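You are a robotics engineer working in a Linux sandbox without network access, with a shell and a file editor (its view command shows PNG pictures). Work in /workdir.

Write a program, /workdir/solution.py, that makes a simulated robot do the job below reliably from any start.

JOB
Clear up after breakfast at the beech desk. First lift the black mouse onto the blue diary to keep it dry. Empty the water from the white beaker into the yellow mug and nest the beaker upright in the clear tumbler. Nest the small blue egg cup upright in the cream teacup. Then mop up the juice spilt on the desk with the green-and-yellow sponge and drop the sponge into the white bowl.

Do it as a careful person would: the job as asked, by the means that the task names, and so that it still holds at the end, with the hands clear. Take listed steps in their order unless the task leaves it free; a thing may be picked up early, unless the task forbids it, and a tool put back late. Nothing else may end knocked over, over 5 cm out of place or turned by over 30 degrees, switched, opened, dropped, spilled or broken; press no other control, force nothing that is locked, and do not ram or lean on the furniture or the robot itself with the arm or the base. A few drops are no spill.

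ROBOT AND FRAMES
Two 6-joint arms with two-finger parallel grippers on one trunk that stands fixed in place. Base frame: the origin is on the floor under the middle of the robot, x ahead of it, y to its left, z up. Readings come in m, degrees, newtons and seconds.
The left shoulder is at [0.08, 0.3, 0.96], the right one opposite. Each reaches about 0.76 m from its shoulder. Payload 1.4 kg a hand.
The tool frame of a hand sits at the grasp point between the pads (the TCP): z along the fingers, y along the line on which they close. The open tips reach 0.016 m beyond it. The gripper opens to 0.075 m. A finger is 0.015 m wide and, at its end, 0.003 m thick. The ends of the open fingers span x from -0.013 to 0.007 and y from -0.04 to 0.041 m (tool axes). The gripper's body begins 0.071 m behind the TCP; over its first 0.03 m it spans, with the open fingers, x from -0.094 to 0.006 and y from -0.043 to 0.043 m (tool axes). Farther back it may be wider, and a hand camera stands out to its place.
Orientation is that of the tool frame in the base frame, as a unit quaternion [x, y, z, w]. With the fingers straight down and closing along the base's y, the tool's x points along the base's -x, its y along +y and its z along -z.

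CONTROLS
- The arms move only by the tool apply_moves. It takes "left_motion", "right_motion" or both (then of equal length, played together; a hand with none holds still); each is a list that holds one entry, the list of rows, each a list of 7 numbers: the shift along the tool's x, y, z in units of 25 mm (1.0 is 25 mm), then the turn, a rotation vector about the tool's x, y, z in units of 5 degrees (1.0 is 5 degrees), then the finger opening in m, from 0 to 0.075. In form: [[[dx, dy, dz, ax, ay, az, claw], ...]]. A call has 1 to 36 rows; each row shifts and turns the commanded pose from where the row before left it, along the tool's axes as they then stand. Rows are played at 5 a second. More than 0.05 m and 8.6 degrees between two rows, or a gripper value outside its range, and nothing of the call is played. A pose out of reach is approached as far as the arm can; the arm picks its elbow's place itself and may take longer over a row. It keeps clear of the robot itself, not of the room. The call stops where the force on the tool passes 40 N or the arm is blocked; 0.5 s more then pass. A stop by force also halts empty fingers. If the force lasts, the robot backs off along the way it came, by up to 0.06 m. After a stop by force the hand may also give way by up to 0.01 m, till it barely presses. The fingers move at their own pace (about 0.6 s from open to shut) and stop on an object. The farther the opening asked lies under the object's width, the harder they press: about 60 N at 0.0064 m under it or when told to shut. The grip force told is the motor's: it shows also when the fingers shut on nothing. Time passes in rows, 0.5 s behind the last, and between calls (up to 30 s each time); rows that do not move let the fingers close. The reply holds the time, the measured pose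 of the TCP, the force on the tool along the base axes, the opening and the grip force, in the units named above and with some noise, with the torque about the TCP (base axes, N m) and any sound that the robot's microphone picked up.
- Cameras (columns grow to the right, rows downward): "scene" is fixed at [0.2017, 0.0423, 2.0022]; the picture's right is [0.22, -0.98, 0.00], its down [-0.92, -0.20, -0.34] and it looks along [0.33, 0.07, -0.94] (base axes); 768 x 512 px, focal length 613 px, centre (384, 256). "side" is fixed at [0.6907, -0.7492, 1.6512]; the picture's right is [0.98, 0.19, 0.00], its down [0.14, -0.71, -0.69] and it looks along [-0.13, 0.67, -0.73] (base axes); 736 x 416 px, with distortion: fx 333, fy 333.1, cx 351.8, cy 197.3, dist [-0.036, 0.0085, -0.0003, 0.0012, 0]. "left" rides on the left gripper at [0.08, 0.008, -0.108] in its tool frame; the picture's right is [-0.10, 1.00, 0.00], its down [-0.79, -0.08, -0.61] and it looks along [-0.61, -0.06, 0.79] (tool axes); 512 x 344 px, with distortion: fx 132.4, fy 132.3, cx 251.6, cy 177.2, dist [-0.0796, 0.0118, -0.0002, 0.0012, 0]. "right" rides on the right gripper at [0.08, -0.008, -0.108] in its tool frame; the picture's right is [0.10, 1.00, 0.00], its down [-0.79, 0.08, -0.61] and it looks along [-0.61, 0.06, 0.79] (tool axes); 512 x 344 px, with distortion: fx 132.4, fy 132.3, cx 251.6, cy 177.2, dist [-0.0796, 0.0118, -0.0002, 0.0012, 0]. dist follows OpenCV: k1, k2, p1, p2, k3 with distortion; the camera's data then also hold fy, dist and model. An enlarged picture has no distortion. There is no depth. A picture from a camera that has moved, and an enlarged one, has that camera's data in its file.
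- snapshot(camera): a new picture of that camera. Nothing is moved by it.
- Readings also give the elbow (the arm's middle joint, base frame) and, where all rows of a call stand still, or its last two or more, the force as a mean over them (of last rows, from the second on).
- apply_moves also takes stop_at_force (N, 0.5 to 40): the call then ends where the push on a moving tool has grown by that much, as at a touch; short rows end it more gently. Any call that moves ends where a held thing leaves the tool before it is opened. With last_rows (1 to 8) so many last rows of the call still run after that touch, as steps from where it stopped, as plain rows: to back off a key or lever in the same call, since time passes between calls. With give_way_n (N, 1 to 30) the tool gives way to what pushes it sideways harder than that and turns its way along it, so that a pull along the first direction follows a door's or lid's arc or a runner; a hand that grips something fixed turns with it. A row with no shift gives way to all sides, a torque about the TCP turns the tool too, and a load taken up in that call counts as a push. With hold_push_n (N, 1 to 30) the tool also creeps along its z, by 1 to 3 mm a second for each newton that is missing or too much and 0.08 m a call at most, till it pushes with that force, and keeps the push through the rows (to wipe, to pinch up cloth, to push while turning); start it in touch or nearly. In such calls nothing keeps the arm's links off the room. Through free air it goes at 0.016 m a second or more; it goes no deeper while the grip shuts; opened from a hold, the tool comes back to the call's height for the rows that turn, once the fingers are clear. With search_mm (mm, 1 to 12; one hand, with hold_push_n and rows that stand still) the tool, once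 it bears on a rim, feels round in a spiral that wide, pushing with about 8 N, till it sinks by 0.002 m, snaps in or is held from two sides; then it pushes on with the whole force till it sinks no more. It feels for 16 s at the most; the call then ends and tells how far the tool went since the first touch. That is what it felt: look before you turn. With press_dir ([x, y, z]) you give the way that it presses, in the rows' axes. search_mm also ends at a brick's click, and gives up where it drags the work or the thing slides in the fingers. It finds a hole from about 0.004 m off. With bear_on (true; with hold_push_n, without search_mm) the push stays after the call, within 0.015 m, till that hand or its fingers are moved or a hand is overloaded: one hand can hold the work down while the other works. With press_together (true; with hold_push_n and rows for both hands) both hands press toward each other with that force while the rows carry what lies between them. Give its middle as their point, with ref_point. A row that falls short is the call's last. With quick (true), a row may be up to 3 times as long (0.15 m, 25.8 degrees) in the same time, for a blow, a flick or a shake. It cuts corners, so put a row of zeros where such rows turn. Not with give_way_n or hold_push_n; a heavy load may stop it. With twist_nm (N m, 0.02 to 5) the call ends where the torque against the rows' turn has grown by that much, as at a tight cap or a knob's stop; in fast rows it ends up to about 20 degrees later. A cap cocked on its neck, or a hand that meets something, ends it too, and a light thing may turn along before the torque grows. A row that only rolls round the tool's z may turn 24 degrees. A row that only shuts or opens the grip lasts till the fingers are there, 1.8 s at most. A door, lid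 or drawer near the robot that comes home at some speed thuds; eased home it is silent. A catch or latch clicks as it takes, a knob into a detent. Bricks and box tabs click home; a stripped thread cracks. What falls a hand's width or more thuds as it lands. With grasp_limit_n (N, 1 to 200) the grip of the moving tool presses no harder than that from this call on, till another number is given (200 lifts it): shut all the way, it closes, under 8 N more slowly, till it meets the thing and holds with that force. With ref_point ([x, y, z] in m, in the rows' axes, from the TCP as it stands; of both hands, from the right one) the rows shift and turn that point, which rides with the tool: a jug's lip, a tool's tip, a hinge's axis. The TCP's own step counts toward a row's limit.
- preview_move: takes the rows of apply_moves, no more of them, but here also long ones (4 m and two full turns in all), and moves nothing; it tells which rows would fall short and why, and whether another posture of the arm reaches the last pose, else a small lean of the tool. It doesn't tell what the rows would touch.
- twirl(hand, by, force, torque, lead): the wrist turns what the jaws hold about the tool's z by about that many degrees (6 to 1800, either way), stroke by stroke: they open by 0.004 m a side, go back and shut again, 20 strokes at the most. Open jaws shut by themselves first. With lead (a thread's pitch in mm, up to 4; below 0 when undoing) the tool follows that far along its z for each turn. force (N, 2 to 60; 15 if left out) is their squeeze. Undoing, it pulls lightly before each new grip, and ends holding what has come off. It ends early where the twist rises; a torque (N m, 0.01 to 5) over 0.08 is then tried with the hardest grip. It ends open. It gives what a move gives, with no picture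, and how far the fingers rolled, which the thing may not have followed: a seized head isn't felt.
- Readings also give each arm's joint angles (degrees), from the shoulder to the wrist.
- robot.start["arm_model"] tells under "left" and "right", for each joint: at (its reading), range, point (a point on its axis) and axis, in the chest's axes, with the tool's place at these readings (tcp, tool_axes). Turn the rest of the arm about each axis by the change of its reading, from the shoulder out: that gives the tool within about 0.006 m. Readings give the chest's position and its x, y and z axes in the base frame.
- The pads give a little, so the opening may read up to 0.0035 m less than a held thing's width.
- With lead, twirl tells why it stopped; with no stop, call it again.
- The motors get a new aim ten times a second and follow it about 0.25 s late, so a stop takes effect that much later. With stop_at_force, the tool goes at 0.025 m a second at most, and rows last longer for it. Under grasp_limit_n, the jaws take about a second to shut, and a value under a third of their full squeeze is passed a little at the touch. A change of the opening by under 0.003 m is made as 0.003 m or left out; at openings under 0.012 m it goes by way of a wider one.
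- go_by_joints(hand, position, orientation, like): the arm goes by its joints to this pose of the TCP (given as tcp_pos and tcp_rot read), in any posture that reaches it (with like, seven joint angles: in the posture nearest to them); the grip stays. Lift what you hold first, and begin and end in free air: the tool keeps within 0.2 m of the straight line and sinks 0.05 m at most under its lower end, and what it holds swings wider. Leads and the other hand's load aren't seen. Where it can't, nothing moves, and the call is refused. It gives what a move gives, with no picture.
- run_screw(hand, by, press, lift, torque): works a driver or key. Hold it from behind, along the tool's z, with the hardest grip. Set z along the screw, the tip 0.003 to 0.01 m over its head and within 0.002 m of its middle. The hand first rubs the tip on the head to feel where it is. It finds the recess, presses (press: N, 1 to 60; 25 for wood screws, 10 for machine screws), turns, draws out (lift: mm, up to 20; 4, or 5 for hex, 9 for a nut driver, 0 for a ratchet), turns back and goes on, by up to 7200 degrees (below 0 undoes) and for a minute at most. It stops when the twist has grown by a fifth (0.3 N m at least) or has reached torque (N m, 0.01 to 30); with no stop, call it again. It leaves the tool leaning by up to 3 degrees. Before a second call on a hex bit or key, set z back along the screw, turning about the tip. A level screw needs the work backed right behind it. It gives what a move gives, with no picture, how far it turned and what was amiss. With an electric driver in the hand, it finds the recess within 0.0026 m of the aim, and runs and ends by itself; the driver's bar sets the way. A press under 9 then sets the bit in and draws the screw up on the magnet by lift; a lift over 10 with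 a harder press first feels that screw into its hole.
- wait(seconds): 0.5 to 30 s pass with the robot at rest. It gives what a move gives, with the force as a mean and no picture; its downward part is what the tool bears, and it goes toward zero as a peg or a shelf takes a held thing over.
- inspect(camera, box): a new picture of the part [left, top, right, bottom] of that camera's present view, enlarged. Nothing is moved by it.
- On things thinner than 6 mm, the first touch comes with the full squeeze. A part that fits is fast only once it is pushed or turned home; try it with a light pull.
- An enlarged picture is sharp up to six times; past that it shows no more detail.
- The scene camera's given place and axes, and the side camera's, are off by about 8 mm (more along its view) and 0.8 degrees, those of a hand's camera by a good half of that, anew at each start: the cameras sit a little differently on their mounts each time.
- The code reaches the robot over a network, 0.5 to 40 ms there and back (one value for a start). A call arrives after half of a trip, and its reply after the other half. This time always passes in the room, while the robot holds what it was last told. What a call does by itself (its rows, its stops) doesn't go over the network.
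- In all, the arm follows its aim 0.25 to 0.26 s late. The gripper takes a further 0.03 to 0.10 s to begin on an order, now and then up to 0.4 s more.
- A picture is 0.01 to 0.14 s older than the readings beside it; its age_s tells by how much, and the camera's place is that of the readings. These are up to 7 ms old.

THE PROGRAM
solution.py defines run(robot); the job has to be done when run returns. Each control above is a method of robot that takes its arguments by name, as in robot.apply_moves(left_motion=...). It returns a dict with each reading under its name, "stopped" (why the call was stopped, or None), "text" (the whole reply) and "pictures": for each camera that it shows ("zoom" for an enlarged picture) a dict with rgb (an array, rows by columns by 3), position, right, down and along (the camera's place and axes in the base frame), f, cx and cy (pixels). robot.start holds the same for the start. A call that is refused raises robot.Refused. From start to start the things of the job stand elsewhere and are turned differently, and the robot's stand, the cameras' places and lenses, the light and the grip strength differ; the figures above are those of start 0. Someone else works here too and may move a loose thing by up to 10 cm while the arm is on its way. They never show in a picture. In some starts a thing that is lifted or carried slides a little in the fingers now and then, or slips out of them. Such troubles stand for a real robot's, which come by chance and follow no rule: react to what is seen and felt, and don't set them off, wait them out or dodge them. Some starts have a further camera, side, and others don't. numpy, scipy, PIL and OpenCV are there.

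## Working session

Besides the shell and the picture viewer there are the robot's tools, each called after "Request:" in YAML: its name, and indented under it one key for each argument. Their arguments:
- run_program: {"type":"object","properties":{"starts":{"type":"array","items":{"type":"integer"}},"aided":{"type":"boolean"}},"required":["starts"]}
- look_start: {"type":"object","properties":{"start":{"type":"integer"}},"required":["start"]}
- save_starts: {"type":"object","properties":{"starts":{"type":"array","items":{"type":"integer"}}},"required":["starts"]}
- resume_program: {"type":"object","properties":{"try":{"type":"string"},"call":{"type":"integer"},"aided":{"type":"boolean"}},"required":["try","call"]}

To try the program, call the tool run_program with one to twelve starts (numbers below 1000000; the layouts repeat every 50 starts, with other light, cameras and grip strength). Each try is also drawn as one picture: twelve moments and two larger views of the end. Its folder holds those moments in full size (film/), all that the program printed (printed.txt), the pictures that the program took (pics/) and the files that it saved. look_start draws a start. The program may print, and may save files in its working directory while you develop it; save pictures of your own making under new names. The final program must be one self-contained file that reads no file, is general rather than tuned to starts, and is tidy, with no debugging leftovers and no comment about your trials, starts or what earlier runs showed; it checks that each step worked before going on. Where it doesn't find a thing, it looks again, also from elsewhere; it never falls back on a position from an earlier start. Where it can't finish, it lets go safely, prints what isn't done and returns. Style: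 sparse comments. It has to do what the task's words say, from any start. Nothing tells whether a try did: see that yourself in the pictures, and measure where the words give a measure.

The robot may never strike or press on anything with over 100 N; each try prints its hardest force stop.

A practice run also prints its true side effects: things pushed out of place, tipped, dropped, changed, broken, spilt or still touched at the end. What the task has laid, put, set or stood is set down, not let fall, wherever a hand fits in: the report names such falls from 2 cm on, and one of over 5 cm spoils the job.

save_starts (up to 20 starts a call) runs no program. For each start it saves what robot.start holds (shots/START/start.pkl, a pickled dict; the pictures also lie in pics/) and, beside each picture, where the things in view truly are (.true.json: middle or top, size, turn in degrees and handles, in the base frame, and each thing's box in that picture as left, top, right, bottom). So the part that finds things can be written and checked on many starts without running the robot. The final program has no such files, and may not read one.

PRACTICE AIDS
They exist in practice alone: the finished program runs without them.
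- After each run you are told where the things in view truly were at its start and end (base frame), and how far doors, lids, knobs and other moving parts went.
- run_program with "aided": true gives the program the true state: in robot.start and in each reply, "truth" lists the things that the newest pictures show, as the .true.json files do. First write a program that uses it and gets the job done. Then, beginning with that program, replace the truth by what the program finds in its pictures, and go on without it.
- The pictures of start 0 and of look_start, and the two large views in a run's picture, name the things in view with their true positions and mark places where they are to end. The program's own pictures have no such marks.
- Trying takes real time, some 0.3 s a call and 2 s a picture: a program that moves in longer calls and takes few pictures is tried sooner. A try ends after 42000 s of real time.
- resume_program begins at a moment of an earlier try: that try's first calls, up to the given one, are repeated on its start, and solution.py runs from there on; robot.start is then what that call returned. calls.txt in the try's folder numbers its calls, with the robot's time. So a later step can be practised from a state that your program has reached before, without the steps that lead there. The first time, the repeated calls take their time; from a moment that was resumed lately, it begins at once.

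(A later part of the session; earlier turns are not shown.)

```bash
cd /workdir; cat src/h_job.py
```

```text
# ---------------------------------------------------------------- the job

HOSTS = {"mouse": "diary", "beaker": "tumbler", "egg cup": "teacup", "sponge": "bowl"}
RELAY = 40.0


class Job:
    def __init__(self, robot):
        self.robot = robot
        self.offsets = Offsets()
        self.hands = [Hand(robot, name, self.offsets) for name in ("left", "right")]
        self.scene = Scene()
        self.lift = None
        self.puddle = self.wet = None
        self.rounds = 0
        self.poured = self.made_way = False
        self.worst_pour = 12.0
        self.doubts = []

    # -- seeing

    def zoom(self, camera, box):
        return self.robot.inspect(camera=camera, box=[int(v) for v in box])["pictures"]["zoom"]

    def overhead(self):
        """The overhead camera's whole view, and enlarged ones of the desk."""
        view, tiles = View(self.robot.snapshot(camera="scene")["pictures"]["scene"]), []
        x, y = grid(np.arange(0.46, 0.79, 0.02), np.arange(-0.6, 0.7, 0.02))
        seen = view.project(np.c_[x, y, 0 * x + DESK + 0.04])
        for corner in np.array(grid(range(3), range(3))).T * view.size * 0.325:
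            if np.all((seen > corner + 8) & (seen < corner + view.size * 0.35 - 8), 1).any():
                tiles.append(View(self.zoom("scene", np.r_[corner, corner + view.size * 0.35])))
        return [view, *tiles]

    def survey(self):
        """Draws the hands back and finds everything from above."""
        for hand in self.hands:
            self.park(hand)
        views = self.overhead()
        if self.lift is None:
            finder = Finder(plan_view(views))
            self.lift = finder.height_error(list(self.locate(finder, {}).values()))
        finder = Finder(plan_view(views, self.lift))
        scene, before = self.scene, self.scene.things
        scene.hosts = {}
        scene.things = self.locate(finder, {})
        self.doubts = [name for name in self.doubts
                       if name in before and name in scene.things and norm(before[name].p - scene.things[name].p) < 0.01]
        scene.view, scene.edge = finder.view, scene.edge or finder.front_edge()
        scene.clutter = finder.clutter(list(scene.things.values()), scene.edge)
        self.find_juice(finder)

    def locate(self, finder, known):
        """Adds what the finder sees to the things already known."""
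        found = dict(known)
        held = [hand.held.name for hand in self.hands if hand.held]
        for name in NAMES:
            if name not in held and name not in found:
                value, guest = finder.guest(name, found.get(HOSTS.get(name)))
                thing = finder.find(name, list(found.values()), value) or guest
                self.scene.hosts.pop(name, None)
                if thing:
                    found[name] = thing
                    if thing is guest:
                        self.scene.hosts[name] = HOSTS[name]
        for name in HANDLE:
            if name in found and name not in known:
                found[name].handle = finder.handle(found[name], list(found.values()))
        return found

    def find_juice(self, finder):
        """Finds the puddle and, once it has been mopped, what is left of it."""
        if self.puddle is not None and (self.wet is not None or not self.rounds):
            return
        patches = finder.wet(list(self.scene.things.values()), self.scene.edge)
        if self.puddle is None:
            self.puddle = self.wet = finder.puddle(patches, list(self.scene.things.values()))
        else:
            near = [points for points, _ in patches if norm(self.puddle - points.mean(0)).min() < 0.02]
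            self.wet = np.concatenate([np.zeros((0, 3)), *near])

    def seek(self, found):
        """Looks over the desk with the hands' cameras till found() holds."""
        for y, hand in itertools.product((0.3, 0.1, 0.5), self.hands):
            if found():
                break
            if hand.held is None:
                self.get_ready(hand)
                place = np.array([0.56, hand.side * y, 1.03])
                hand.travel(self.scene, (place, tool(hand.outward(place), 38)), self.pace(hand), must=True)
                finder = Finder(plan_view([self.look(hand, check=False)]))
                self.scene.things = self.locate(finder, self.scene.things)
                if self.puddle is None:
                    self.find_juice(finder)
                self.park(hand)
        return found()

    def need(self, name):
        if not self.seek(lambda: name in self.scene.things):
            raise Hopeless("the %s is not to be seen" % name)
        return self.scene.things[name]

    def hand_view(self, hand):
        """The hand camera's picture, placed in tool axes, with the hand itself masked."""
        view = tool_view(self.zoom(hand.name, WIDE_BOX), *hand.read)
        view.p = view.p + hand.mount
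        for block in hand_blocks(hand.width):
            paint(view, view.hidden, block)
        return view

    def look_at_load(self, hand, view):
        """Finds how the held thing lies in the fingers: about as before, unless a slide fits much better."""
        best = 0.45, hand.held
        for scale, doubt in ((0.25, 0.0), (1.3, 0.1)):
            seen = copy.copy(view)
            spread = np.diag(np.square([0.006 * scale, 0.001, 0.006 * scale, 0.04 * scale, 0.12 * scale, 0.05 * scale]))
            fit(seen, [hand.held], {}, spread, np.zeros(3), start=search(seen, [hand.held], spread, np.zeros(3)))
            share, size = agreement(seen, [hand.held]).get(hand.held.name, (0, 0))
            if share - doubt > best[0] and size > 20:
                back = view.R @ seen.R.T
                best = share, hand.held.moved(view.p + back @ (hand.held.p - seen.p), back @ hand.held.R)
            if best[0] > 0.85:
                break
        hand.held = best[1]

    def look(self, hand, focus=None, load=True, check=True):
        """Finds the hand's true pose from the things in its picture, and checks that they have stayed."""
        view = self.hand_view(hand)
        if hand.held:
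            if load:
                self.look_at_load(hand, view)
            for piece in hand.held.pieces():
                paint(view, view.hidden, piece)
            view.hidden = cv2.dilate(view.hidden, disc(3))
        spread = self.offsets.fade(hand, hand.q)
        p, R = hand.pose
        place, axes = p + R @ view.p, R @ view.R
        view.p, view.R = place, axes
        things = [thing.moved() for thing in self.scene.things.values()]
        loose = {thing.name: np.array([0.001, 0.001, 0, 0, 0, 0 if thing.name in CUPS else 0.015]) for thing in things}
        for name in loose:
            if name == focus:
                loose[name] *= 2.5
            elif name in self.scene.hosts:
                loose[name] = np.array([0.005] * 3 + [0.08] * 3)
        _, left = fit(view, things, loose, spread, p, start=search(view, things, spread, p))
        shares = agreement(view, things)
        for thing in things if check else ():
            share, size = shares.get(thing.name, (1, 0))
            if thing.name == focus:
                amiss = share < (0.55, 0.3, 0)[self.doubts.count(focus)]
            else:
                settled = thing.name in (*self.doubts, *self.scene.hosts, *self.scene.hosts.values())
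                amiss = share < 0.2 and norm((thing.p - p)[:2]) < 0.13 and not settled
            if amiss and size > 22:
                self.doubts.append(thing.name)
                raise Trouble("the %s is not where it was" % thing.name)
        if sum(share * min(size, 60) for share, size in shares.values()) > 25:
            rotation = view.R @ axes.T
            self.offsets.learn(hand, hand.q, np.r_[view.p - rotation @ (place - p) - p, turn_of(rotation)], left)
            for thing in things:
                if thing.name == focus and shares.get(focus, (0, 0))[0] > 0.4:
                    self.scene.things[focus] = thing
        return view

    def get_ready(self, hand):
        """Finds where the hand's camera sits, and roughly where the hand is."""
        if hand.mount is not None:
            return
        places = np.array([[0.45, hand.side * y, 0.925] for y in np.arange(0.14, 0.5, 0.03)])
        behind = places[:, None] * [1, 1, 0] + [[x, y, DESK] for x in (0.07, 0.11) for y in (-0.08, 0.08)]
        dark = self.scene.things.get("mouse")
        order = np.abs(np.abs(places[:, 1]) - 0.32) - (10 * np.minimum(gap(dark, behind).min(1), 0.04) if dark else 0)
        best = 0, np.zeros(3)
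        for k in np.argsort(order)[:6:2]:
            hand.move((places[k], tool(0, 5)), speed=0.22)
            error, share = mount_error(tool_view(self.zoom(hand.name, FINGER_BOX), *hand.read), hand.width)
            best = max(best, (share, error), key=lambda pair: pair[0])
            if share > 0.6:
                break
        hand.mount = best[1]
        hand.move((np.array([0.53, hand.side * 0.24, 1.0]), tool(-8 * hand.side, 30)), speed=0.22)
        self.look(hand, check=False)

    # -- moving

    def park(self, hand):
        p, R = hand.pose
        goal = np.array([0.3, hand.side * 0.3, 0.96]), tool(0, 15)
        if hand.held:
            R = about(2, -bearing(np.cross(R[:, 1], UP))) @ R
            places = np.array([[x, hand.side * 0.32, 0.97] for x in np.arange(0.31, 0.45, 0.02)])
            goal = places[np.argmax(np.minimum(hand.joints(places, R)[1], 8))], R
        if norm(p - goal[0]) < 0.04:
            return
        if self.scene.view is None:
            hand.move(goal, speed=0.22)
        else:
            hand.travel(self.scene, goal, self.pace(hand), must=True)

    def pace(self, hand):
        if hand.held is None:
            return 0.22
        return 0.09 if hand.held.name == "beaker" and not self.poured else 0.15

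    def approach(self, hand, aim, focus):
        """Brings the hand to aim(), with a look on the way if that leads down between things."""
        poses = hand.free_route(self.scene, aim())
        if way_length(*poses[-2:]) > 0.025:
            hand.move(*poses[:-1], speed=self.pace(hand))
            self.look(hand, focus)
            poses = poses[-1:]
        hand.move(*poses[:-1], aim(), speed=min(self.pace(hand), 0.12 if len(poses) == 1 else 1))
        self.look(hand, focus)

    def line_up(self, hand, aim, focus, within=(0.004, 0.002, 0.005), load=True, there=False):
        """Goes to aim() till a look finds the hand there: within so much ahead, aside and in height."""
        for count in range(4):
            if count or not there:
                hand.move(aim(), speed=0.07)
            self.look(hand, focus, load)
            (p, R), goal = hand.pose, aim()[0]
            miss = np.abs((goal - p) @ about(2, bearing(np.cross(R[:, 1], UP)))) / within
            if miss.max() < 1:
                break
        if miss.max() > 3:
            raise Trouble("the %s hand does not get to its place" % hand.name)

    def following(self, name, p, R):
        """A pose that goes along with a thing as looks find it more exactly."""
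        first = self.scene.things.get(name)

        def aim(lift=0.0):
            if first is None:
                return p + UP * lift, R
            now = self.scene.things[name]
            rotation = now.R @ first.R.T
            return now.p + rotation @ (p - first.p) + UP * lift, rotation @ R
        return aim

    def nudge(self, hand, name, opening, poses):
        aim = self.following(name, *poses[0])
        hand.opening = opening
        self.approach(hand, lambda: aim(0.035), name)
        self.line_up(hand, aim, name, (0.005, 0.004, 0.005))
        shift = aim()[0] - poses[0][0]
        hand.move((poses[1][0] + shift, poses[1][1]), speed=0.04, pressing=True)
        hand.move(*[(p + shift, R) for p, R in poses[2:]], speed=0.07, pressing=True)
        hand.rise(0.06)

    def easiest(self, scene, name, later, may_nudge=True):
        plans = [(*taking(hand, scene, scene.things[name], later, may_nudge), hand) for hand in self.hands]
        return min(plans, key=lambda plan: plan[0])

    def take(self, name, later):
        """Picks a thing up, so that what comes later is easy. Returns the hand."""
        for hand in self.hands:
            if hand.mount is None:
                self.get_ready(hand)
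                self.park(hand)
        for tries_left in range(5, -1, -1):
            self.need(name)
            cost, grip, nudge, hand = self.easiest(self.scene, name, later, tries_left > 0)
            if cost > 10 and self.make_way(name, later, cost):
                continue
            if cost >= NO / 2:
                raise Hopeless("no hand gets at the %s" % name)
            if grip:
                self.grasp(hand, name, *grip)
                return hand
            self.nudge(hand, name, *nudge)
            self.survey()
        raise Hopeless("the %s stays awkward to take" % name)

    def make_way(self, name, later, cost):
        """Moves the egg cup aside if it stands where the hand has to go."""
        thing, cup = self.scene.things[name], self.scene.things.get("egg cup")
        if self.made_way or cup in (None, thing) or cup.name in self.scene.hosts or norm(cup.p - thing.p) > 0.22:
            return False
        easier, _, _, hand = self.easiest(self.scene.without(cup.name), name, later)
        if easier > cost - 8 or self.easiest(self.scene, cup.name, lambda *_: 0)[0] > 7:
            return False
        radius, angle = grid(np.arange(0, 0.17, 0.02), hand.outward(thing.p) + np.arange(120, 241, 10))
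        self.set_aside(self.take(cup.name, lambda *_: 0), cup.p, thing.p + level(angle) * radius[:, None])
        self.made_way = True
        self.survey()
        return True

    def grasp(self, hand, name, p, R):
        aim = self.following(name, p, R)
        hand.opening = OPEN
        self.approach(hand, lambda: aim(HOVER), name)
        for _ in range(3):
            self.line_up(hand, lambda: aim(0.032), name)
            hand.move(aim(), speed=0.07, pressing=True)
            if hand.pose[0][2] < aim()[0][2] + 0.008:
                break
            hand.rise(0.025, 0.07)
        else:
            raise Trouble("the fingers do not get down round the %s" % name)
        self.line_up(hand, aim, name, (0.005, 0.003, 0.004), there=True)
        hand.grip(0, grasp_limit_n=GRIP_FORCE[name])
        if hand.width < GRIP_WIDTH[name] * (0.4 if name == "sponge" else 0.8):
            raise Trouble("the fingers missed the %s" % name)
        hand.held, hand.held_width = in_hand(self.scene.things.pop(name), *hand.pose), hand.width
        hand.held.p[1] -= (hand.held.p - hand.held.R[:, 2] * (hand.held.p @ hand.held.R[:, 2]))[1]
        self.scene.hosts.pop(name, None)
        hand.rise(0.03, 0.06)
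        self.look(hand)

    def put(self, hand, host):
        """Stands the held thing on or in a host and lets go."""
        cost, over, _, _ = placing(hand, self.scene, hand.held, host)
        if cost > NO / 2:
            raise Trouble("the %s is out of reach" % host.name)
        self.approach(hand, self.following(host.name, *over), host.name)
        host = self.scene.things.get(host.name, host)
        cost, over, there, short = placing(hand, self.scene, hand.held, host, hand.pose[1])
        if cost > NO / 2:
            raise Trouble("the hand does not fit by the %s" % host.name)
        seat = self.following(host.name, *hand.carried_at(there))

        def aim(lift):
            return hand_pose(hand.held, *seat(lift))

        clear, snug = over[0][2] - there[0][2], host.name in ("teacup", "tumbler")
        within = (0.003, 0.003, 0.005) if snug else (0.006, 0.006, 0.006)
        self.line_up(hand, lambda: aim(clear - 0.008), host.name, within)
        if snug and clear > 0.045:
            self.line_up(hand, lambda: aim(0.02), host.name, within, load=False)
        hand.move(aim(0 if short else -0.003), speed=0.05, pressing=True)
        thing, hand.held = hand.carried(), None
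        self.scene.things[thing.name] = thing
        hand.grip(hand.width + 0.011 if snug else OPEN)
        hand.rise(0.06, 0.08)
        hand.opening = OPEN

    def set_aside(self, hand, toward, avoid=()):
        avoid = np.array([*avoid, *(() if self.puddle is None else self.puddle[::7])])
        spot = parking_spot(hand, self.scene, hand.held, toward * [1, 1, 0] + UP * DESK, avoid)
        if spot is None:
            raise Trouble("there is no room to put the %s down" % hand.held.name)
        self.put(hand, spot)

    def pour(self, hand, plan):
        def poses():
            p, R = pour_poses(hand.held, self.scene.things["mug"], *plan)
            # The soft arm rises as the beaker gets lighter.
            return list(zip(p - UP * RELIEF[:, None], R))

        self.approach(hand, lambda: poses()[0], "mug")
        self.line_up(hand, lambda: poses()[0], "mug", (0.005, 0.005, 0.007))
        try:
            hand.move(poses()[1], speed=0.1)
            self.look(hand, "mug")
            hand.move(*poses()[2:], speed=0.075)
            for _ in range(3):
                self.robot.wait(seconds=1.5)
                self.look(hand, check=False)
                self.poured = hand.carried().R[2, 2] < np.cos(np.radians(TILTS[-1] - 7))
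                if self.poured:
                    break
                hand.move(poses()[-1], speed=0.06)
        finally:
            tilt = np.degrees(np.arccos(hand.carried().R[2, 2]))
            hand.move(*poses()[:max(np.sum(TILTS < tilt - 5), 1)][::-1], speed=0.2)
        if not self.poured:
            raise Trouble("the beaker did not tip far enough")

    def wipe(self, hand, R, first, last):
        def at(place, height):
            return hand_pose(hand.held, place + UP * height, R)

        self.approach(hand, lambda: at(first, 0.025), None)
        beyond = 0.005 * unit(last - first)
        hand.move(at(first, -0.008), speed=0.04, pressing=True)
        hand.move(at(last + beyond, -0.008), speed=0.04, pressing=True)
        hand.move(at(first - beyond, -0.008), speed=0.04, pressing=True)
        hand.rise(0.03, 0.06)

    def still_wet(self):
        return self.puddle is None or self.wet is None or len(self.wet) > 0

    def mop(self, hand):
        while self.still_wet() and self.rounds < 4:
            R, ends = strokes(hand, self.scene, self.wet)
            for first, last in ends:
                self.wipe(hand, R, first, last)
            self.wet, self.rounds = None, self.rounds + 1
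            self.survey()

    # -- the steps

    def effort(self, hand, scene, held):
        """The cost of what is still to be done with a held thing; it is high if the other hand has to take over."""
        cost = min(placing(hand, scene, held, scene.things[HOSTS[held.name]])[0], RELAY)
        if held.name == "beaker" and not self.poured:
            cost += min(pouring(hand, scene, held, scene.things["mug"])[0], self.worst_pour + 8)
        return cost

    def advance(self, name):
        """Takes a thing, uses it and puts it in its place, as far as one hand can."""
        self.need(HOSTS[name])
        to_pour = name == "beaker" and not self.poured
        if to_pour:
            self.need("mug")
        if name == "sponge":
            self.seek(lambda: self.puddle is not None)
        hand = next((hand for hand in self.hands if hand.held), None) or self.take(name, self.effort)
        if hand.held.name != name:
            return self.set_aside(hand, hand.pose[0])
        if to_pour:
            cost, plan = pouring(hand, self.scene, hand.held, self.need("mug"))
            if cost > self.worst_pour:
                self.worst_pour *= 3
                return self.set_aside(hand, self.need("mug").p * [1, 0, 1])
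            self.pour(hand, plan)
        if name == "sponge" and self.puddle is not None:
            self.mop(hand)
        host = self.need(HOSTS[name])
        if placing(hand, self.scene, hand.held, host)[0] > NO / 2:
            return self.set_aside(hand, host.p * [1, 0, 1])
        return self.put(hand, host)

    def recover(self):
        """After a trouble: empty fingers open, and a low hand rises."""
        for hand in self.hands:
            if hand.held and hand.width < 0.55 * hand.held_width:
                hand.held = None
            with contextlib.suppress(Trouble):
                if hand.held is None and hand.width < 0.07:
                    hand.grip(hand.opening or OPEN)
                if hand.pose[0][2] < DESK + 0.1:
                    hand.rise(0.045, 0.06)
                hand.opening = hand.opening if hand.held else OPEN

    def step(self, name):
        """Goes on till the overhead picture shows the thing in its place. Returns what is amiss, if anything."""
        amiss, self.doubts, fresh = "it did not stay there", [], self.scene.view is not None
        for _ in range(8):
            try:
                if not fresh:
                    self.survey()
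                fresh = False
                if not any(hand.held for hand in self.hands):
                    self.need(name)
                    if self.scene.hosts.get(name) == HOSTS[name]:
                        return None
                self.advance(name)
            except (Trouble, self.robot.Refused) as trouble:
                amiss = str(trouble)
                self.recover()
                if isinstance(trouble, Hopeless):
                    break
        self.let_go()
        return amiss

    def let_go(self):
        """Sets down whatever is still held, and draws the hands back."""
        for hand in self.hands:
            for _ in range(3):
                try:
                    if hand.held:
                        self.set_aside(hand, hand.pose[0])
                    self.survey()
                    break
                except (Trouble, self.robot.Refused):
                    self.recover()

    def run(self):
        reasons = {name: self.step(name) for name in HOSTS}
        undone = ["the %s is not on or in the %s (%s)" % (name, host, reasons[name] or "it is not seen there at the end")
                  for name, host in HOSTS.items() if self.scene.hosts.get(name) != host]
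        undone += ["the beaker is not emptied"] * (not self.poured) + ["the juice is not all mopped up"] * self.still_wet()
        print("Not done: " + "; ".join(undone) if undone else "All done.")


def run(robot):
    Job(robot).run()
```

```bash
cd /workdir; cat src/a_base.py src/f_hand.py src/d_arm.py
```

```text
"""Clears the breakfast desk: mouse onto diary, water into mug, cups nested, juice mopped up."""
import contextlib
import copy
import functools
import itertools

import cv2
import numpy as np
from scipy.spatial.transform import Rotation

DESK = 0.79
UP = np.array([0.0, 0.0, 1.0])


class Trouble(Exception):
    """A step did not work out and cannot go on as planned."""


class Hopeless(Trouble):
    """A step that is not worth another try."""


def unit(v):
    v = np.asarray(v, float)
    return v / (np.linalg.norm(v, axis=-1, keepdims=True) + 1e-12)


def norm(v):
    return np.linalg.norm(v, axis=-1)


def turn(vector):
    return Rotation.from_rotvec(vector).as_matrix()


def turn_of(matrix):
    return Rotation.from_matrix(matrix).as_rotvec()


def about(axis, degrees):
    a, i, j = np.radians(degrees), (axis + 1) % 3, (axis + 2) % 3
    R = np.zeros(np.shape(a) + (3, 3))
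    R[..., axis, axis] = 1
    R[..., i, i] = R[..., j, j] = np.cos(a)
    R[..., j, i], R[..., i, j] = np.sin(a), -np.sin(a)
    return R


def level(degrees):
    a = np.radians(degrees)
    return np.stack([np.cos(a), np.sin(a), 0 * a], -1)


def bearing(v):
    return float(np.degrees(np.arctan2(v[1], v[0])))


def wrap(degrees, period=360):
    return (degrees + period / 2) % period - period / 2


def ramp(x, low, high):
    return np.clip((x - low) / (high - low), 0, 1)


# ---------------------------------------------------------------- moving a hand

PLAY = np.array([0.24, 0.72, 0.38, 0.3, 0.28, 0.22])
STRETCH_RATE = 0.5
WIDE_BOX, FINGER_BOX = [60, 0, 450, 262], [165, 130, 345, 250]


class Offsets:
    """Kalman filter of how far the hands truly lie from their readings, in the overhead picture's frame.

    The state holds that frame's own shift, turn and stretch, and for each arm the joints' offsets,
    their sag, the tool's offset and a rest that holds only near the last look.
    """

    FRAME = [0.015, 0.015, 0.001, 0.012, 0.003, 0.003, 0.002]
    JOINTS = [0.5, 1.4, 1.6, 2.0, 1.2, 1.4]
    SAG = [1.5, 1.5, 0.4]
    TOOL = [0.0015] * 3 + [0.006] * 3
    REST = [0.002] * 3 + [0.01] * 3

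    def __init__(self):
        spreads = np.array(self.FRAME + 2 * (self.JOINTS + self.SAG + self.TOOL + self.REST))
        self.mean, self.cov = 0 * spreads, np.diag(spreads ** 2)
        self.last = {}

    def block(self, hand):
        first = 7 if hand.name == "left" else 28
        return np.r_[:7, first:first + 21]

    def features(self, hand, q):
        p, R, places, axes = hand.chain.forward(q)
        joints = np.radians(np.concatenate([np.cross(axes, p[..., None, :] - places), axes], -1)).swapaxes(-1, -2)
        H = np.zeros(joints.shape[:-1] + (28,))
        x, y = p[..., 0] - 0.6, p[..., 1]
        H[..., :3, :3] = np.eye(3)
        H[..., 0, 3], H[..., 1, 3], H[..., 5, 3] = -y, x, 1
        H[..., 0, 4], H[..., 1, 5], H[..., 0, 6], H[..., 1, 6] = x, y, y, x
        H[..., 7:13] = joints
        load = np.stack([norm((places[..., 4, :] - hand.chain.base)[..., :2]) - 0.45] * 2 + [norm(R[..., :2, 2]) - 0.6], -1)
        H[..., 13:16] = joints[..., 1:4] * load[..., None, :]
        H[..., :3, 16:19] = H[..., 3:, 19:22] = R
        H[..., 22:] = np.eye(6)
        return H

    def at(self, hand, q):
        return self.features(hand, q) @ self.mean[self.block(hand)]

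    def fade(self, hand, q):
        """Forgets the rest as the arm goes elsewhere. Returns the covariance of the offset there."""
        block = self.block(hand)
        keep, rest = 0.8 * np.exp(-norm(q - self.last.get(hand.name, q)) / 25), block[-6:]
        self.last[hand.name] = q
        self.mean[rest] *= keep
        self.cov[rest] *= keep
        self.cov[:, rest] *= keep
        self.cov[rest, rest] += (1 - keep ** 2) * np.square(self.REST)
        H = self.features(hand, q)
        return H @ self.cov[np.ix_(block, block)] @ H.T

    def learn(self, hand, q, change, left):
        block, H = self.block(hand), self.features(hand, q)
        before = H @ self.cov[np.ix_(block, block)] @ H.T
        gain = self.cov[:, block] @ H.T @ np.linalg.inv(before)
        self.mean += gain @ change
        self.cov += gain @ (left - before) @ gain.T


def between(a, b, t):
    """Poses on the straight way from a to b."""
    t = np.asarray(t)[..., None]
    return a[0] + t * (b[0] - a[0]), a[1] @ turn(t * turn_of(a[1].T @ b[1]))


def way_length(a, b):
    """Length of the way between two poses, a turn counted by the arc of the hand's edge."""
    return float(max(norm(b[0] - a[0]), 0.3 * norm(turn_of(a[1].T @ b[1]))))


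def surface_points(name):
    if name in PROFILES:
        profile = [point for part in PROFILES[name] for point in part]
        radii, heights = np.array(sorted(profile, key=lambda point: point[1])).T
        z = np.linspace(0, heights.max(), 7)
        return lathe(zip(np.interp(z, heights, radii), z), 12)
    piece = PIECES[name][0]
    return piece[np.linspace(0, len(piece) - 1, 67).astype(int)]


class Hand:
    """One arm. Its poses are true ones, as far as the looks have shown, not the motors' readings.

    aim holds the commanded joints, rest where friction leaves them, and bias what the readings show beyond that.
    """

    def __init__(self, robot, name, offsets):
        self.robot, self.name, self.offsets = robot, name, offsets
        self.side = 1 if name == "left" else -1
        self.chain = Chain(robot.start, name)
        self.reading = robot.start
        self.opening = min(self.width, OPEN)
        self.mount = self.held = self.held_width = None
        self.restart()

    def restart(self):
        self.aim = self.rest = self.q
        self.bias, self.gain = np.zeros(6), 1.0

    @property
    def width(self):
        return float(self.reading[self.name + "_width"])

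    @property
    def read(self):
        return np.array(self.reading[self.name + "_tcp_pos"]), Rotation.from_quat(self.reading[self.name + "_tcp_rot"]).as_matrix()

    @property
    def q(self):
        return self.chain.inverse(*self.read)[0]

    @property
    def pose(self):
        (p, R), offset = self.read, self.offsets.at(self, self.q)
        return p + offset[:3], turn(offset[3:]) @ R

    def carried(self, pose=None):
        p, R = pose or self.pose
        return self.held.moved(p + R @ self.held.p, R @ self.held.R)

    def carried_at(self, pose):
        thing = self.carried(pose)
        return thing.p, thing.R

    def outward(self, p):
        return bearing(p - self.chain.base)

    def joints(self, p, R, bias=0.0):
        """Joints that bring the hand to true poses, and the degrees they have to spare."""
        shape = np.broadcast_shapes(p.shape[:-1], R.shape[:-2])
        p, R = np.broadcast_to(p, shape + (3,)).reshape(-1, 3), np.broadcast_to(R, shape + (3, 3)).reshape(-1, 3, 3).copy()
        q, spare = self.chain.inverse(p, R)
        near = spare > -12
        for _ in range(2 if near.any() else 0):
            offset = self.offsets.at(self, q[near]) + bias
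            q[near], spare[near] = self.chain.inverse(p[near] - offset[:, :3], turn(-offset[:, 3:]) @ R[near])
        return q.reshape(shape + (6,)), spare.reshape(shape)

    def room(self, scene, p, R, width, held=None, touch=(), hollow=()):
        """For each pose, how far the fingers, the rest of the hand and its load keep from everything.

        The fingers may touch what is named in touch.
        """
        balls, fingers = hand_points(width, self.side)
        points = p[:, None] + balls[:, :3] @ R.swapaxes(1, 2)
        ends = np.minimum(scene.gaps(points[:, :fingers], touch, hollow), 2 * scene.desk_gaps(points[:, :fingers]))
        body = np.minimum(scene.gaps(points[:, fingers:], (), hollow), scene.desk_gaps(points[:, fingers:]))
        rooms = [(ends - balls[:fingers, 3]).min(1), (body - balls[fingers:, 3]).min(1), np.ones(len(p))]
        if held:
            load = p[:, None] + (surface_points(held.name) @ held.R.T + held.p) @ R.swapaxes(1, 2)
            rooms[2] = np.minimum(scene.gaps(load, touch, hollow), scene.desk_gaps(load)).min(1)
        return np.array(rooms)

    def strain(self, scene, p, R, width, held=None, touch=(), hollow=(), wanted=(0.012, 0.025, 0.012)):
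        """The cost of poses: it grows as room or reach gets scarce, and is huge where there is none."""
        shape = np.broadcast_shapes(p.shape[:-1], R.shape[:-2])
        p, R = np.broadcast_to(p, shape + (3,)).reshape(-1, 3), np.broadcast_to(R, shape + (3, 3)).reshape(-1, 3, 3)
        spare = self.joints(p, R)[1]
        cost = np.where(spare < 0, NO * (1 - spare), 4 * ramp(spare, 7, 0) ** 2)
        ok = spare >= 0
        if ok.any():
            rooms = self.room(scene, p[ok], R[ok], width, held, touch, hollow)
            lack = np.maximum(1 - rooms / np.array(wanted)[:, None], 0)
            cost[ok] += np.sum(np.where(lack > 1, NO * lack, 8 * lack ** 3), 0)
        return cost.reshape(shape)

    def play(self, aims, **options):
        """Commands these joints, one row for each."""
        places, axes = self.chain.forward(np.array([self.aim, *aims]))[:2]
        rows = []
        for a, b in zip(zip(places, axes), zip(places[1:], axes[1:])):
            rotation = turn_of(a[1].T @ b[1])
            count = int(max(norm(b[0] - a[0]) / 0.049, np.degrees(norm(rotation)) / 8.5)) + 1
            for R in between(a, b, np.arange(count) / count)[1]:
                rows.append([*((b[0] - a[0]) @ R / 0.025 / count), *(np.degrees(rotation) / 5 / count), self.opening])
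        for first in range(0, len(rows), 36):
            motion = {self.name + "_motion": [np.array(rows[first:first + 36]).tolist()]}
            self.reading = self.robot.apply_moves(**motion, **options)
            if self.reading["stopped"] or "out of reach" in self.reading["text"]:
                self.restart()
                raise Trouble("the %s hand was stopped: %s" % (self.name, self.reading["stopped"] or "out of reach"))
        for self.aim in aims:
            self.rest = np.clip(self.rest, self.aim - PLAY, self.aim + PLAY)
        if self.held and self.width < 0.55 * self.held_width:
            raise Trouble("the %s has slipped out" % self.held.name)

    def way(self, poses, speed):
        """Joints, one set for each row, along the poses. It starts and ends gently, and is slow near full stretch."""
        (p, R), offset = self.chain.forward(self.rest)[:2], self.offsets.at(self, self.rest) + self.bias
        poses = [(p + offset[:3], turn(offset[3:]) @ R), *poses]
        legs = [between(a, b, np.arange(1, 21) / 20) for a, b in zip(poses, poses[1:])]
        q = self.joints(*(np.concatenate(part) for part in zip(*legs)), self.bias)[0]
        q = np.r_[[self.rest], np.clip(q, self.chain.low + PLAY, self.chain.high - PLAY)]
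        seconds = np.repeat([way_length(a, b) / 20 / speed for a, b in zip(poses, poses[1:])], 20)
        stretch = 1 / np.sin(np.radians(np.maximum(q[:, 2], 15) / 2))
        clock = np.r_[0, np.cumsum(np.maximum(seconds, np.abs(np.diff(stretch)) / STRETCH_RATE) + 1e-6)] / 0.2
        ease = min(clock[-1], 3)
        count = max(int(np.ceil(clock[-1] + ease)), 3)
        pace = np.minimum(np.minimum(np.arange(1, count + 1), np.arange(count, 0, -1)), ease + 1)
        return np.stack([np.interp(np.cumsum(pace) / pace.sum() * clock[-1], clock, joint) for joint in q.T], 1)

    def move(self, *poses, speed=0.15, pressing=False):
        """Goes through the poses, with the joints' play taken up ahead."""
        lead, before, aims = self.aim - self.rest, self.rest, []
        for q in self.way(poses, speed):
            lead = np.clip(lead + np.clip(8 * (q - before), -PLAY, PLAY), -PLAY, PLAY)
            aims.append(q + lead)
            before = q
        self.play(aims)
        if not pressing:
            (p, R), (read_p, read_R) = self.chain.forward(self.rest)[:2], self.read
            news = np.r_[read_p - p, turn_of(read_R @ R.T)] - self.bias
            self.bias = self.bias + news * (0.8 if norm(news[:3]) > 0.009 else self.gain)
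            self.gain = max(self.gain / (1 + self.gain), 0.35)

    def rise(self, height, speed=0.1):
        p, R = self.pose
        self.move((p + UP * height, R), speed=speed)

    def grip(self, opening, **options):
        """Moves the fingers, with the joints eased so that the hand does not creep meanwhile."""
        self.play([(self.aim + self.rest) / 2, self.rest])
        self.opening, self.gain = float(np.clip(opening, 0, OPEN)), 0.6
        self.play([self.rest] * 2, **options)

    def lowest(self, R, held):
        """How far the hand and its load reach below the TCP."""
        balls = hand_points(OPEN, self.side)[0]
        points = np.r_[balls[:, :3], surface_points(held.name) @ held.R.T + held.p] if held else balls[:, :3]
        return float(np.max(-points @ R[2]))

    def route(self, scene, start, goal, width, held=None, margin=0.02):
        """The cheapest of several ways over the things between two poses, and its cost."""
        best = None
        over_all = DESK + 0.115 + max(self.lowest(start[1], held), self.lowest(goal[1], held))
        for height in (0, *(DESK + np.arange(0.08, 0.27, 0.02))):
            for back in (0, 0.04, 0.09):
                if 0 < height < min(start[0][2], goal[0][2]):
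                    continue
                corners = [(p + UP * max(height - p[2], 0) - back * level(self.outward(p)), R) for p, R in (start, goal)]
                poses = [start, *corners, goal]
                lengths = [way_length(a, b) for a, b in zip(poses, poses[1:])]
                cost = 8 * sum(lengths) + 25 * lengths[1] * ramp(over_all - min(p[2] for p, _ in corners), 0, 0.06)
                if best and cost > best[1]:
                    continue
                legs = [between(a, b, (np.arange(n) + 0.5) / n) for a, b, n in
                        zip(poses, poses[1:], (int(length / 0.02) + 1 for length in lengths)) if way_length(a, b) > 1e-4]
                if legs:
                    p, R = (np.concatenate(part) for part in zip(*legs))
                    cost += 0.4 * self.strain(scene, p, R, width, held, wanted=(margin, margin + 0.01, margin)).sum()
                if not best or cost < best[1]:
                    best = poses[1:], cost
        return best

    def free_route(self, scene, goal, must=False):
        poses, cost = self.route(scene, self.pose, goal, self.width, self.held)
        if cost > NO and not must:
            raise Trouble("no free way for the %s hand" % self.name)
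        return poses

    def travel(self, scene, goal, speed, must=False):
        self.move(*self.free_route(scene, goal, must), speed=speed)


# ---------------------------------------------------------------- the arm's geometry

DOWN = np.diag([-1.0, 1.0, -1.0])
OPEN = 0.075
NO = 1000.0


def tool(heading, pitch, bank=0.0):
    """Tool axes: fingers leaning by pitch toward heading, the closing line tilted by bank."""
    heading, pitch, bank = np.broadcast_arrays(heading, pitch, bank)
    return about(2, heading) @ about(0, bank) @ about(1, -pitch) @ DOWN


class Chain:
    """Closed-form kinematics. Joints: heading, shoulder, elbow, wrist pitch, wrist yaw, roll."""

    def __init__(self, start, hand):
        model = start["arm_model"][hand]
        point = np.array(model["point"]) + start["chest position"]
        axis = unit(model["axis"])
        R = Rotation.from_matrix(np.array(model["tool_axes"]).T).as_matrix()
        tcp = np.array(model["tcp"]) + start["chest position"]
        wrist = point[6] + axis[6] * ((point[5] - point[6]) @ axis[6])
        self.base = point[0] * [1, 1, 0]
        self.wrist = R.T @ (wrist - tcp)
        flat = about(2, -bearing(wrist - self.base))
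        shoulder, elbow, hinge, wrist = ((np.array([point[1], point[3], point[4], wrist]) - self.base) @ flat.T)[:, ::2]
        self.shoulder = shoulder
        self.upper, self.fore, self.neck = norm(elbow - shoulder), norm(hinge - elbow), norm(wrist - hinge)
        z = flat @ R[:, 2]
        now = np.cumsum(np.array(model["at"])[[1, 3, 4]])
        self.zero = now + [bearing(elbow - shoulder), bearing(hinge - elbow), bearing([-z[2], z[0]])]
        limits = np.array(model["range"], float)[[0, 1, 3, 4, 5, 6]]
        limits[0], limits[1, 0] = (-80, 80), -45
        limits[4] -= limits[4].mean()
        self.low, self.high = limits.T

    def forward(self, q):
        """TCP, tool axes, and the joints' places and axes."""
        q = np.asarray(q, float)
        angle = np.radians(self.zero - np.cumsum(q[..., 1:4], -1))[..., None]
        out = level(q[..., 0])
        side = np.cross(UP, out)
        shoulder = self.base + out * self.shoulder[0] + UP * self.shoulder[1]
        elbow = shoulder + self.upper * (out * np.cos(angle[..., 0, :]) + UP * np.sin(angle[..., 0, :]))
        hinge = elbow + self.fore * (out * np.cos(angle[..., 1, :]) + UP * np.sin(angle[..., 1, :]))
        neck = out * np.sin(angle[..., 2, :]) - UP * np.cos(angle[..., 2, :])
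        wrist = hinge + self.neck * neck
        R = (about(2, q[..., 0]) @ about(1, -np.degrees(angle[..., 2, 0])) @ about(0, q[..., 4])
             @ DOWN @ about(2, q[..., 5]))
        places = np.stack([self.base + 0 * out, shoulder, elbow, hinge, wrist, wrist], -2)
        axes = np.stack([UP + 0 * out, side, side, side, np.cross(neck, side), R[..., 2]], -2)
        return wrist - R @ self.wrist, R, places, axes

    def inverse(self, p, R):
        """Joints for a pose, and how many degrees they keep from their ends (below zero: out of reach)."""
        wrist = p + R @ self.wrist - self.base
        heading = np.degrees(np.arctan2(wrist[..., 1], wrist[..., 0]))
        local = about(2, -heading) @ R
        pitch = np.arctan2(local[..., 0, 2], -local[..., 2, 2])
        yaw = np.degrees(np.arcsin(np.clip(local[..., 1, 2], -1, 1)))
        roll = np.degrees(np.arctan2(local[..., 1, 0], local[..., 1, 1]))
        x = norm(wrist[..., :2]) - self.neck * np.sin(pitch) - self.shoulder[0]
        z = wrist[..., 2] + self.neck * np.cos(pitch) - self.shoulder[1]
        span = np.hypot(x, z)
        bend = np.arccos(np.clip((span ** 2 - self.upper ** 2 - self.fore ** 2) / (2 * self.upper * self.fore), -1, 1))
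        upper = np.arctan2(z, x) + np.arctan2(self.fore * np.sin(bend), self.upper + self.fore * np.cos(bend))
        sums = self.zero - np.degrees(np.stack([upper, upper - bend, pitch], -1))
        q = np.concatenate([heading[..., None], np.diff(sums, axis=-1, prepend=0), yaw[..., None], roll[..., None]], -1)
        spare = np.minimum(q - self.low, self.high - q).min(-1)
        return q, np.minimum(spare, (self.upper + self.fore - 0.011 - span) * 215)


@functools.lru_cache(64)
def hand_points(width, camera_side):
    """Balls (x, y, z, radius) that fill the hand, in tool axes, and how many of them are the fingers'."""
    fingers, rest = [], []
    for side in (-1, 1):
        for z, far, thick in ((0.0145, -0.008, 0.003), (0.008, -0.015, 0.004), (0.0, -0.022, 0.005),
                              (-0.01, -0.029, 0.008), (-0.022, -0.038, 0.012), (-0.034, -0.05, 0.018),
                              (-0.046, -0.066, 0.024)):
            r = thick / 2
            fingers += [[x, side * (width / 2 + r), z, r] for x in np.linspace(0.006 - r, far + r, 3 if z > -0.03 else 4)]
        rest += [[x, side * (width / 2 + y), -0.062, 0.01] for x in np.linspace(-0.085, -0.003, 6) for y in (0.008, 0.022)]
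    rest += [[x, y, -0.086, 0.015] for x in np.linspace(-0.08, -0.008, 4) for y in (-0.029, 0, 0.029)]
    rest += [[-0.044, 0, z, 0.031] for z in (-0.115, -0.14)] + [[-0.044, 0, -0.175, 0.042], [-0.083, 0, -0.113, 0.022]]
    rest += [[x, camera_side * 0.008 * (x + 0.044) / 0.13, -0.12, 0.008] for x in np.linspace(-0.005, 0.07, 6)]
    rest += [[0.087, camera_side * 0.009, -0.118, 0.018]]
    return np.array(fingers + rest), len(fingers)


def hand_blocks(width):
    """Convex blocks that cover what the hand hides from its own camera."""
    blocks = [np.array([[x, y, z] for x in (-0.094, 0.008) for y in (-0.07, 0.07) for z in (-0.056, -0.1)])]
    for side in (-1, 1):
        levels = ((0.017, -0.011, 0.004), (0.0, -0.025, 0.007), (-0.06, -0.09, 0.032))
        blocks.append(np.array([[x, side * (width / 2 + y), z] for z, far, thick in levels
                                for x in (far, 0.007) for y in (-0.001, thick)]))
    return blocks


def tool_view(picture, p, R):
    """A hand camera's picture with the camera's place in tool axes."""
    view = View(picture)
    view.p, view.R = R.T @ (view.p - p), R.T @ view.R
    return view


def mount_error(view, width):
    """Where the hand camera sits against its given place, from the fingertips in its picture."""
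    fingers = [Thing("finger" + sign, [0, float(sign + "0.5") * width, 0]) for sign in "-+"]
    given = view.p.copy()
    spread = np.diag(np.r_[[0.004] * 3, [0.004] * 3] ** 2)
    start = search(view, fingers, spread, np.zeros(3))
    share, _ = fit(view, fingers, {}, spread, np.zeros(3), start=start)
    return view.p - given, min(share.get(f.name, (0, 0))[0] for f in fingers)
```

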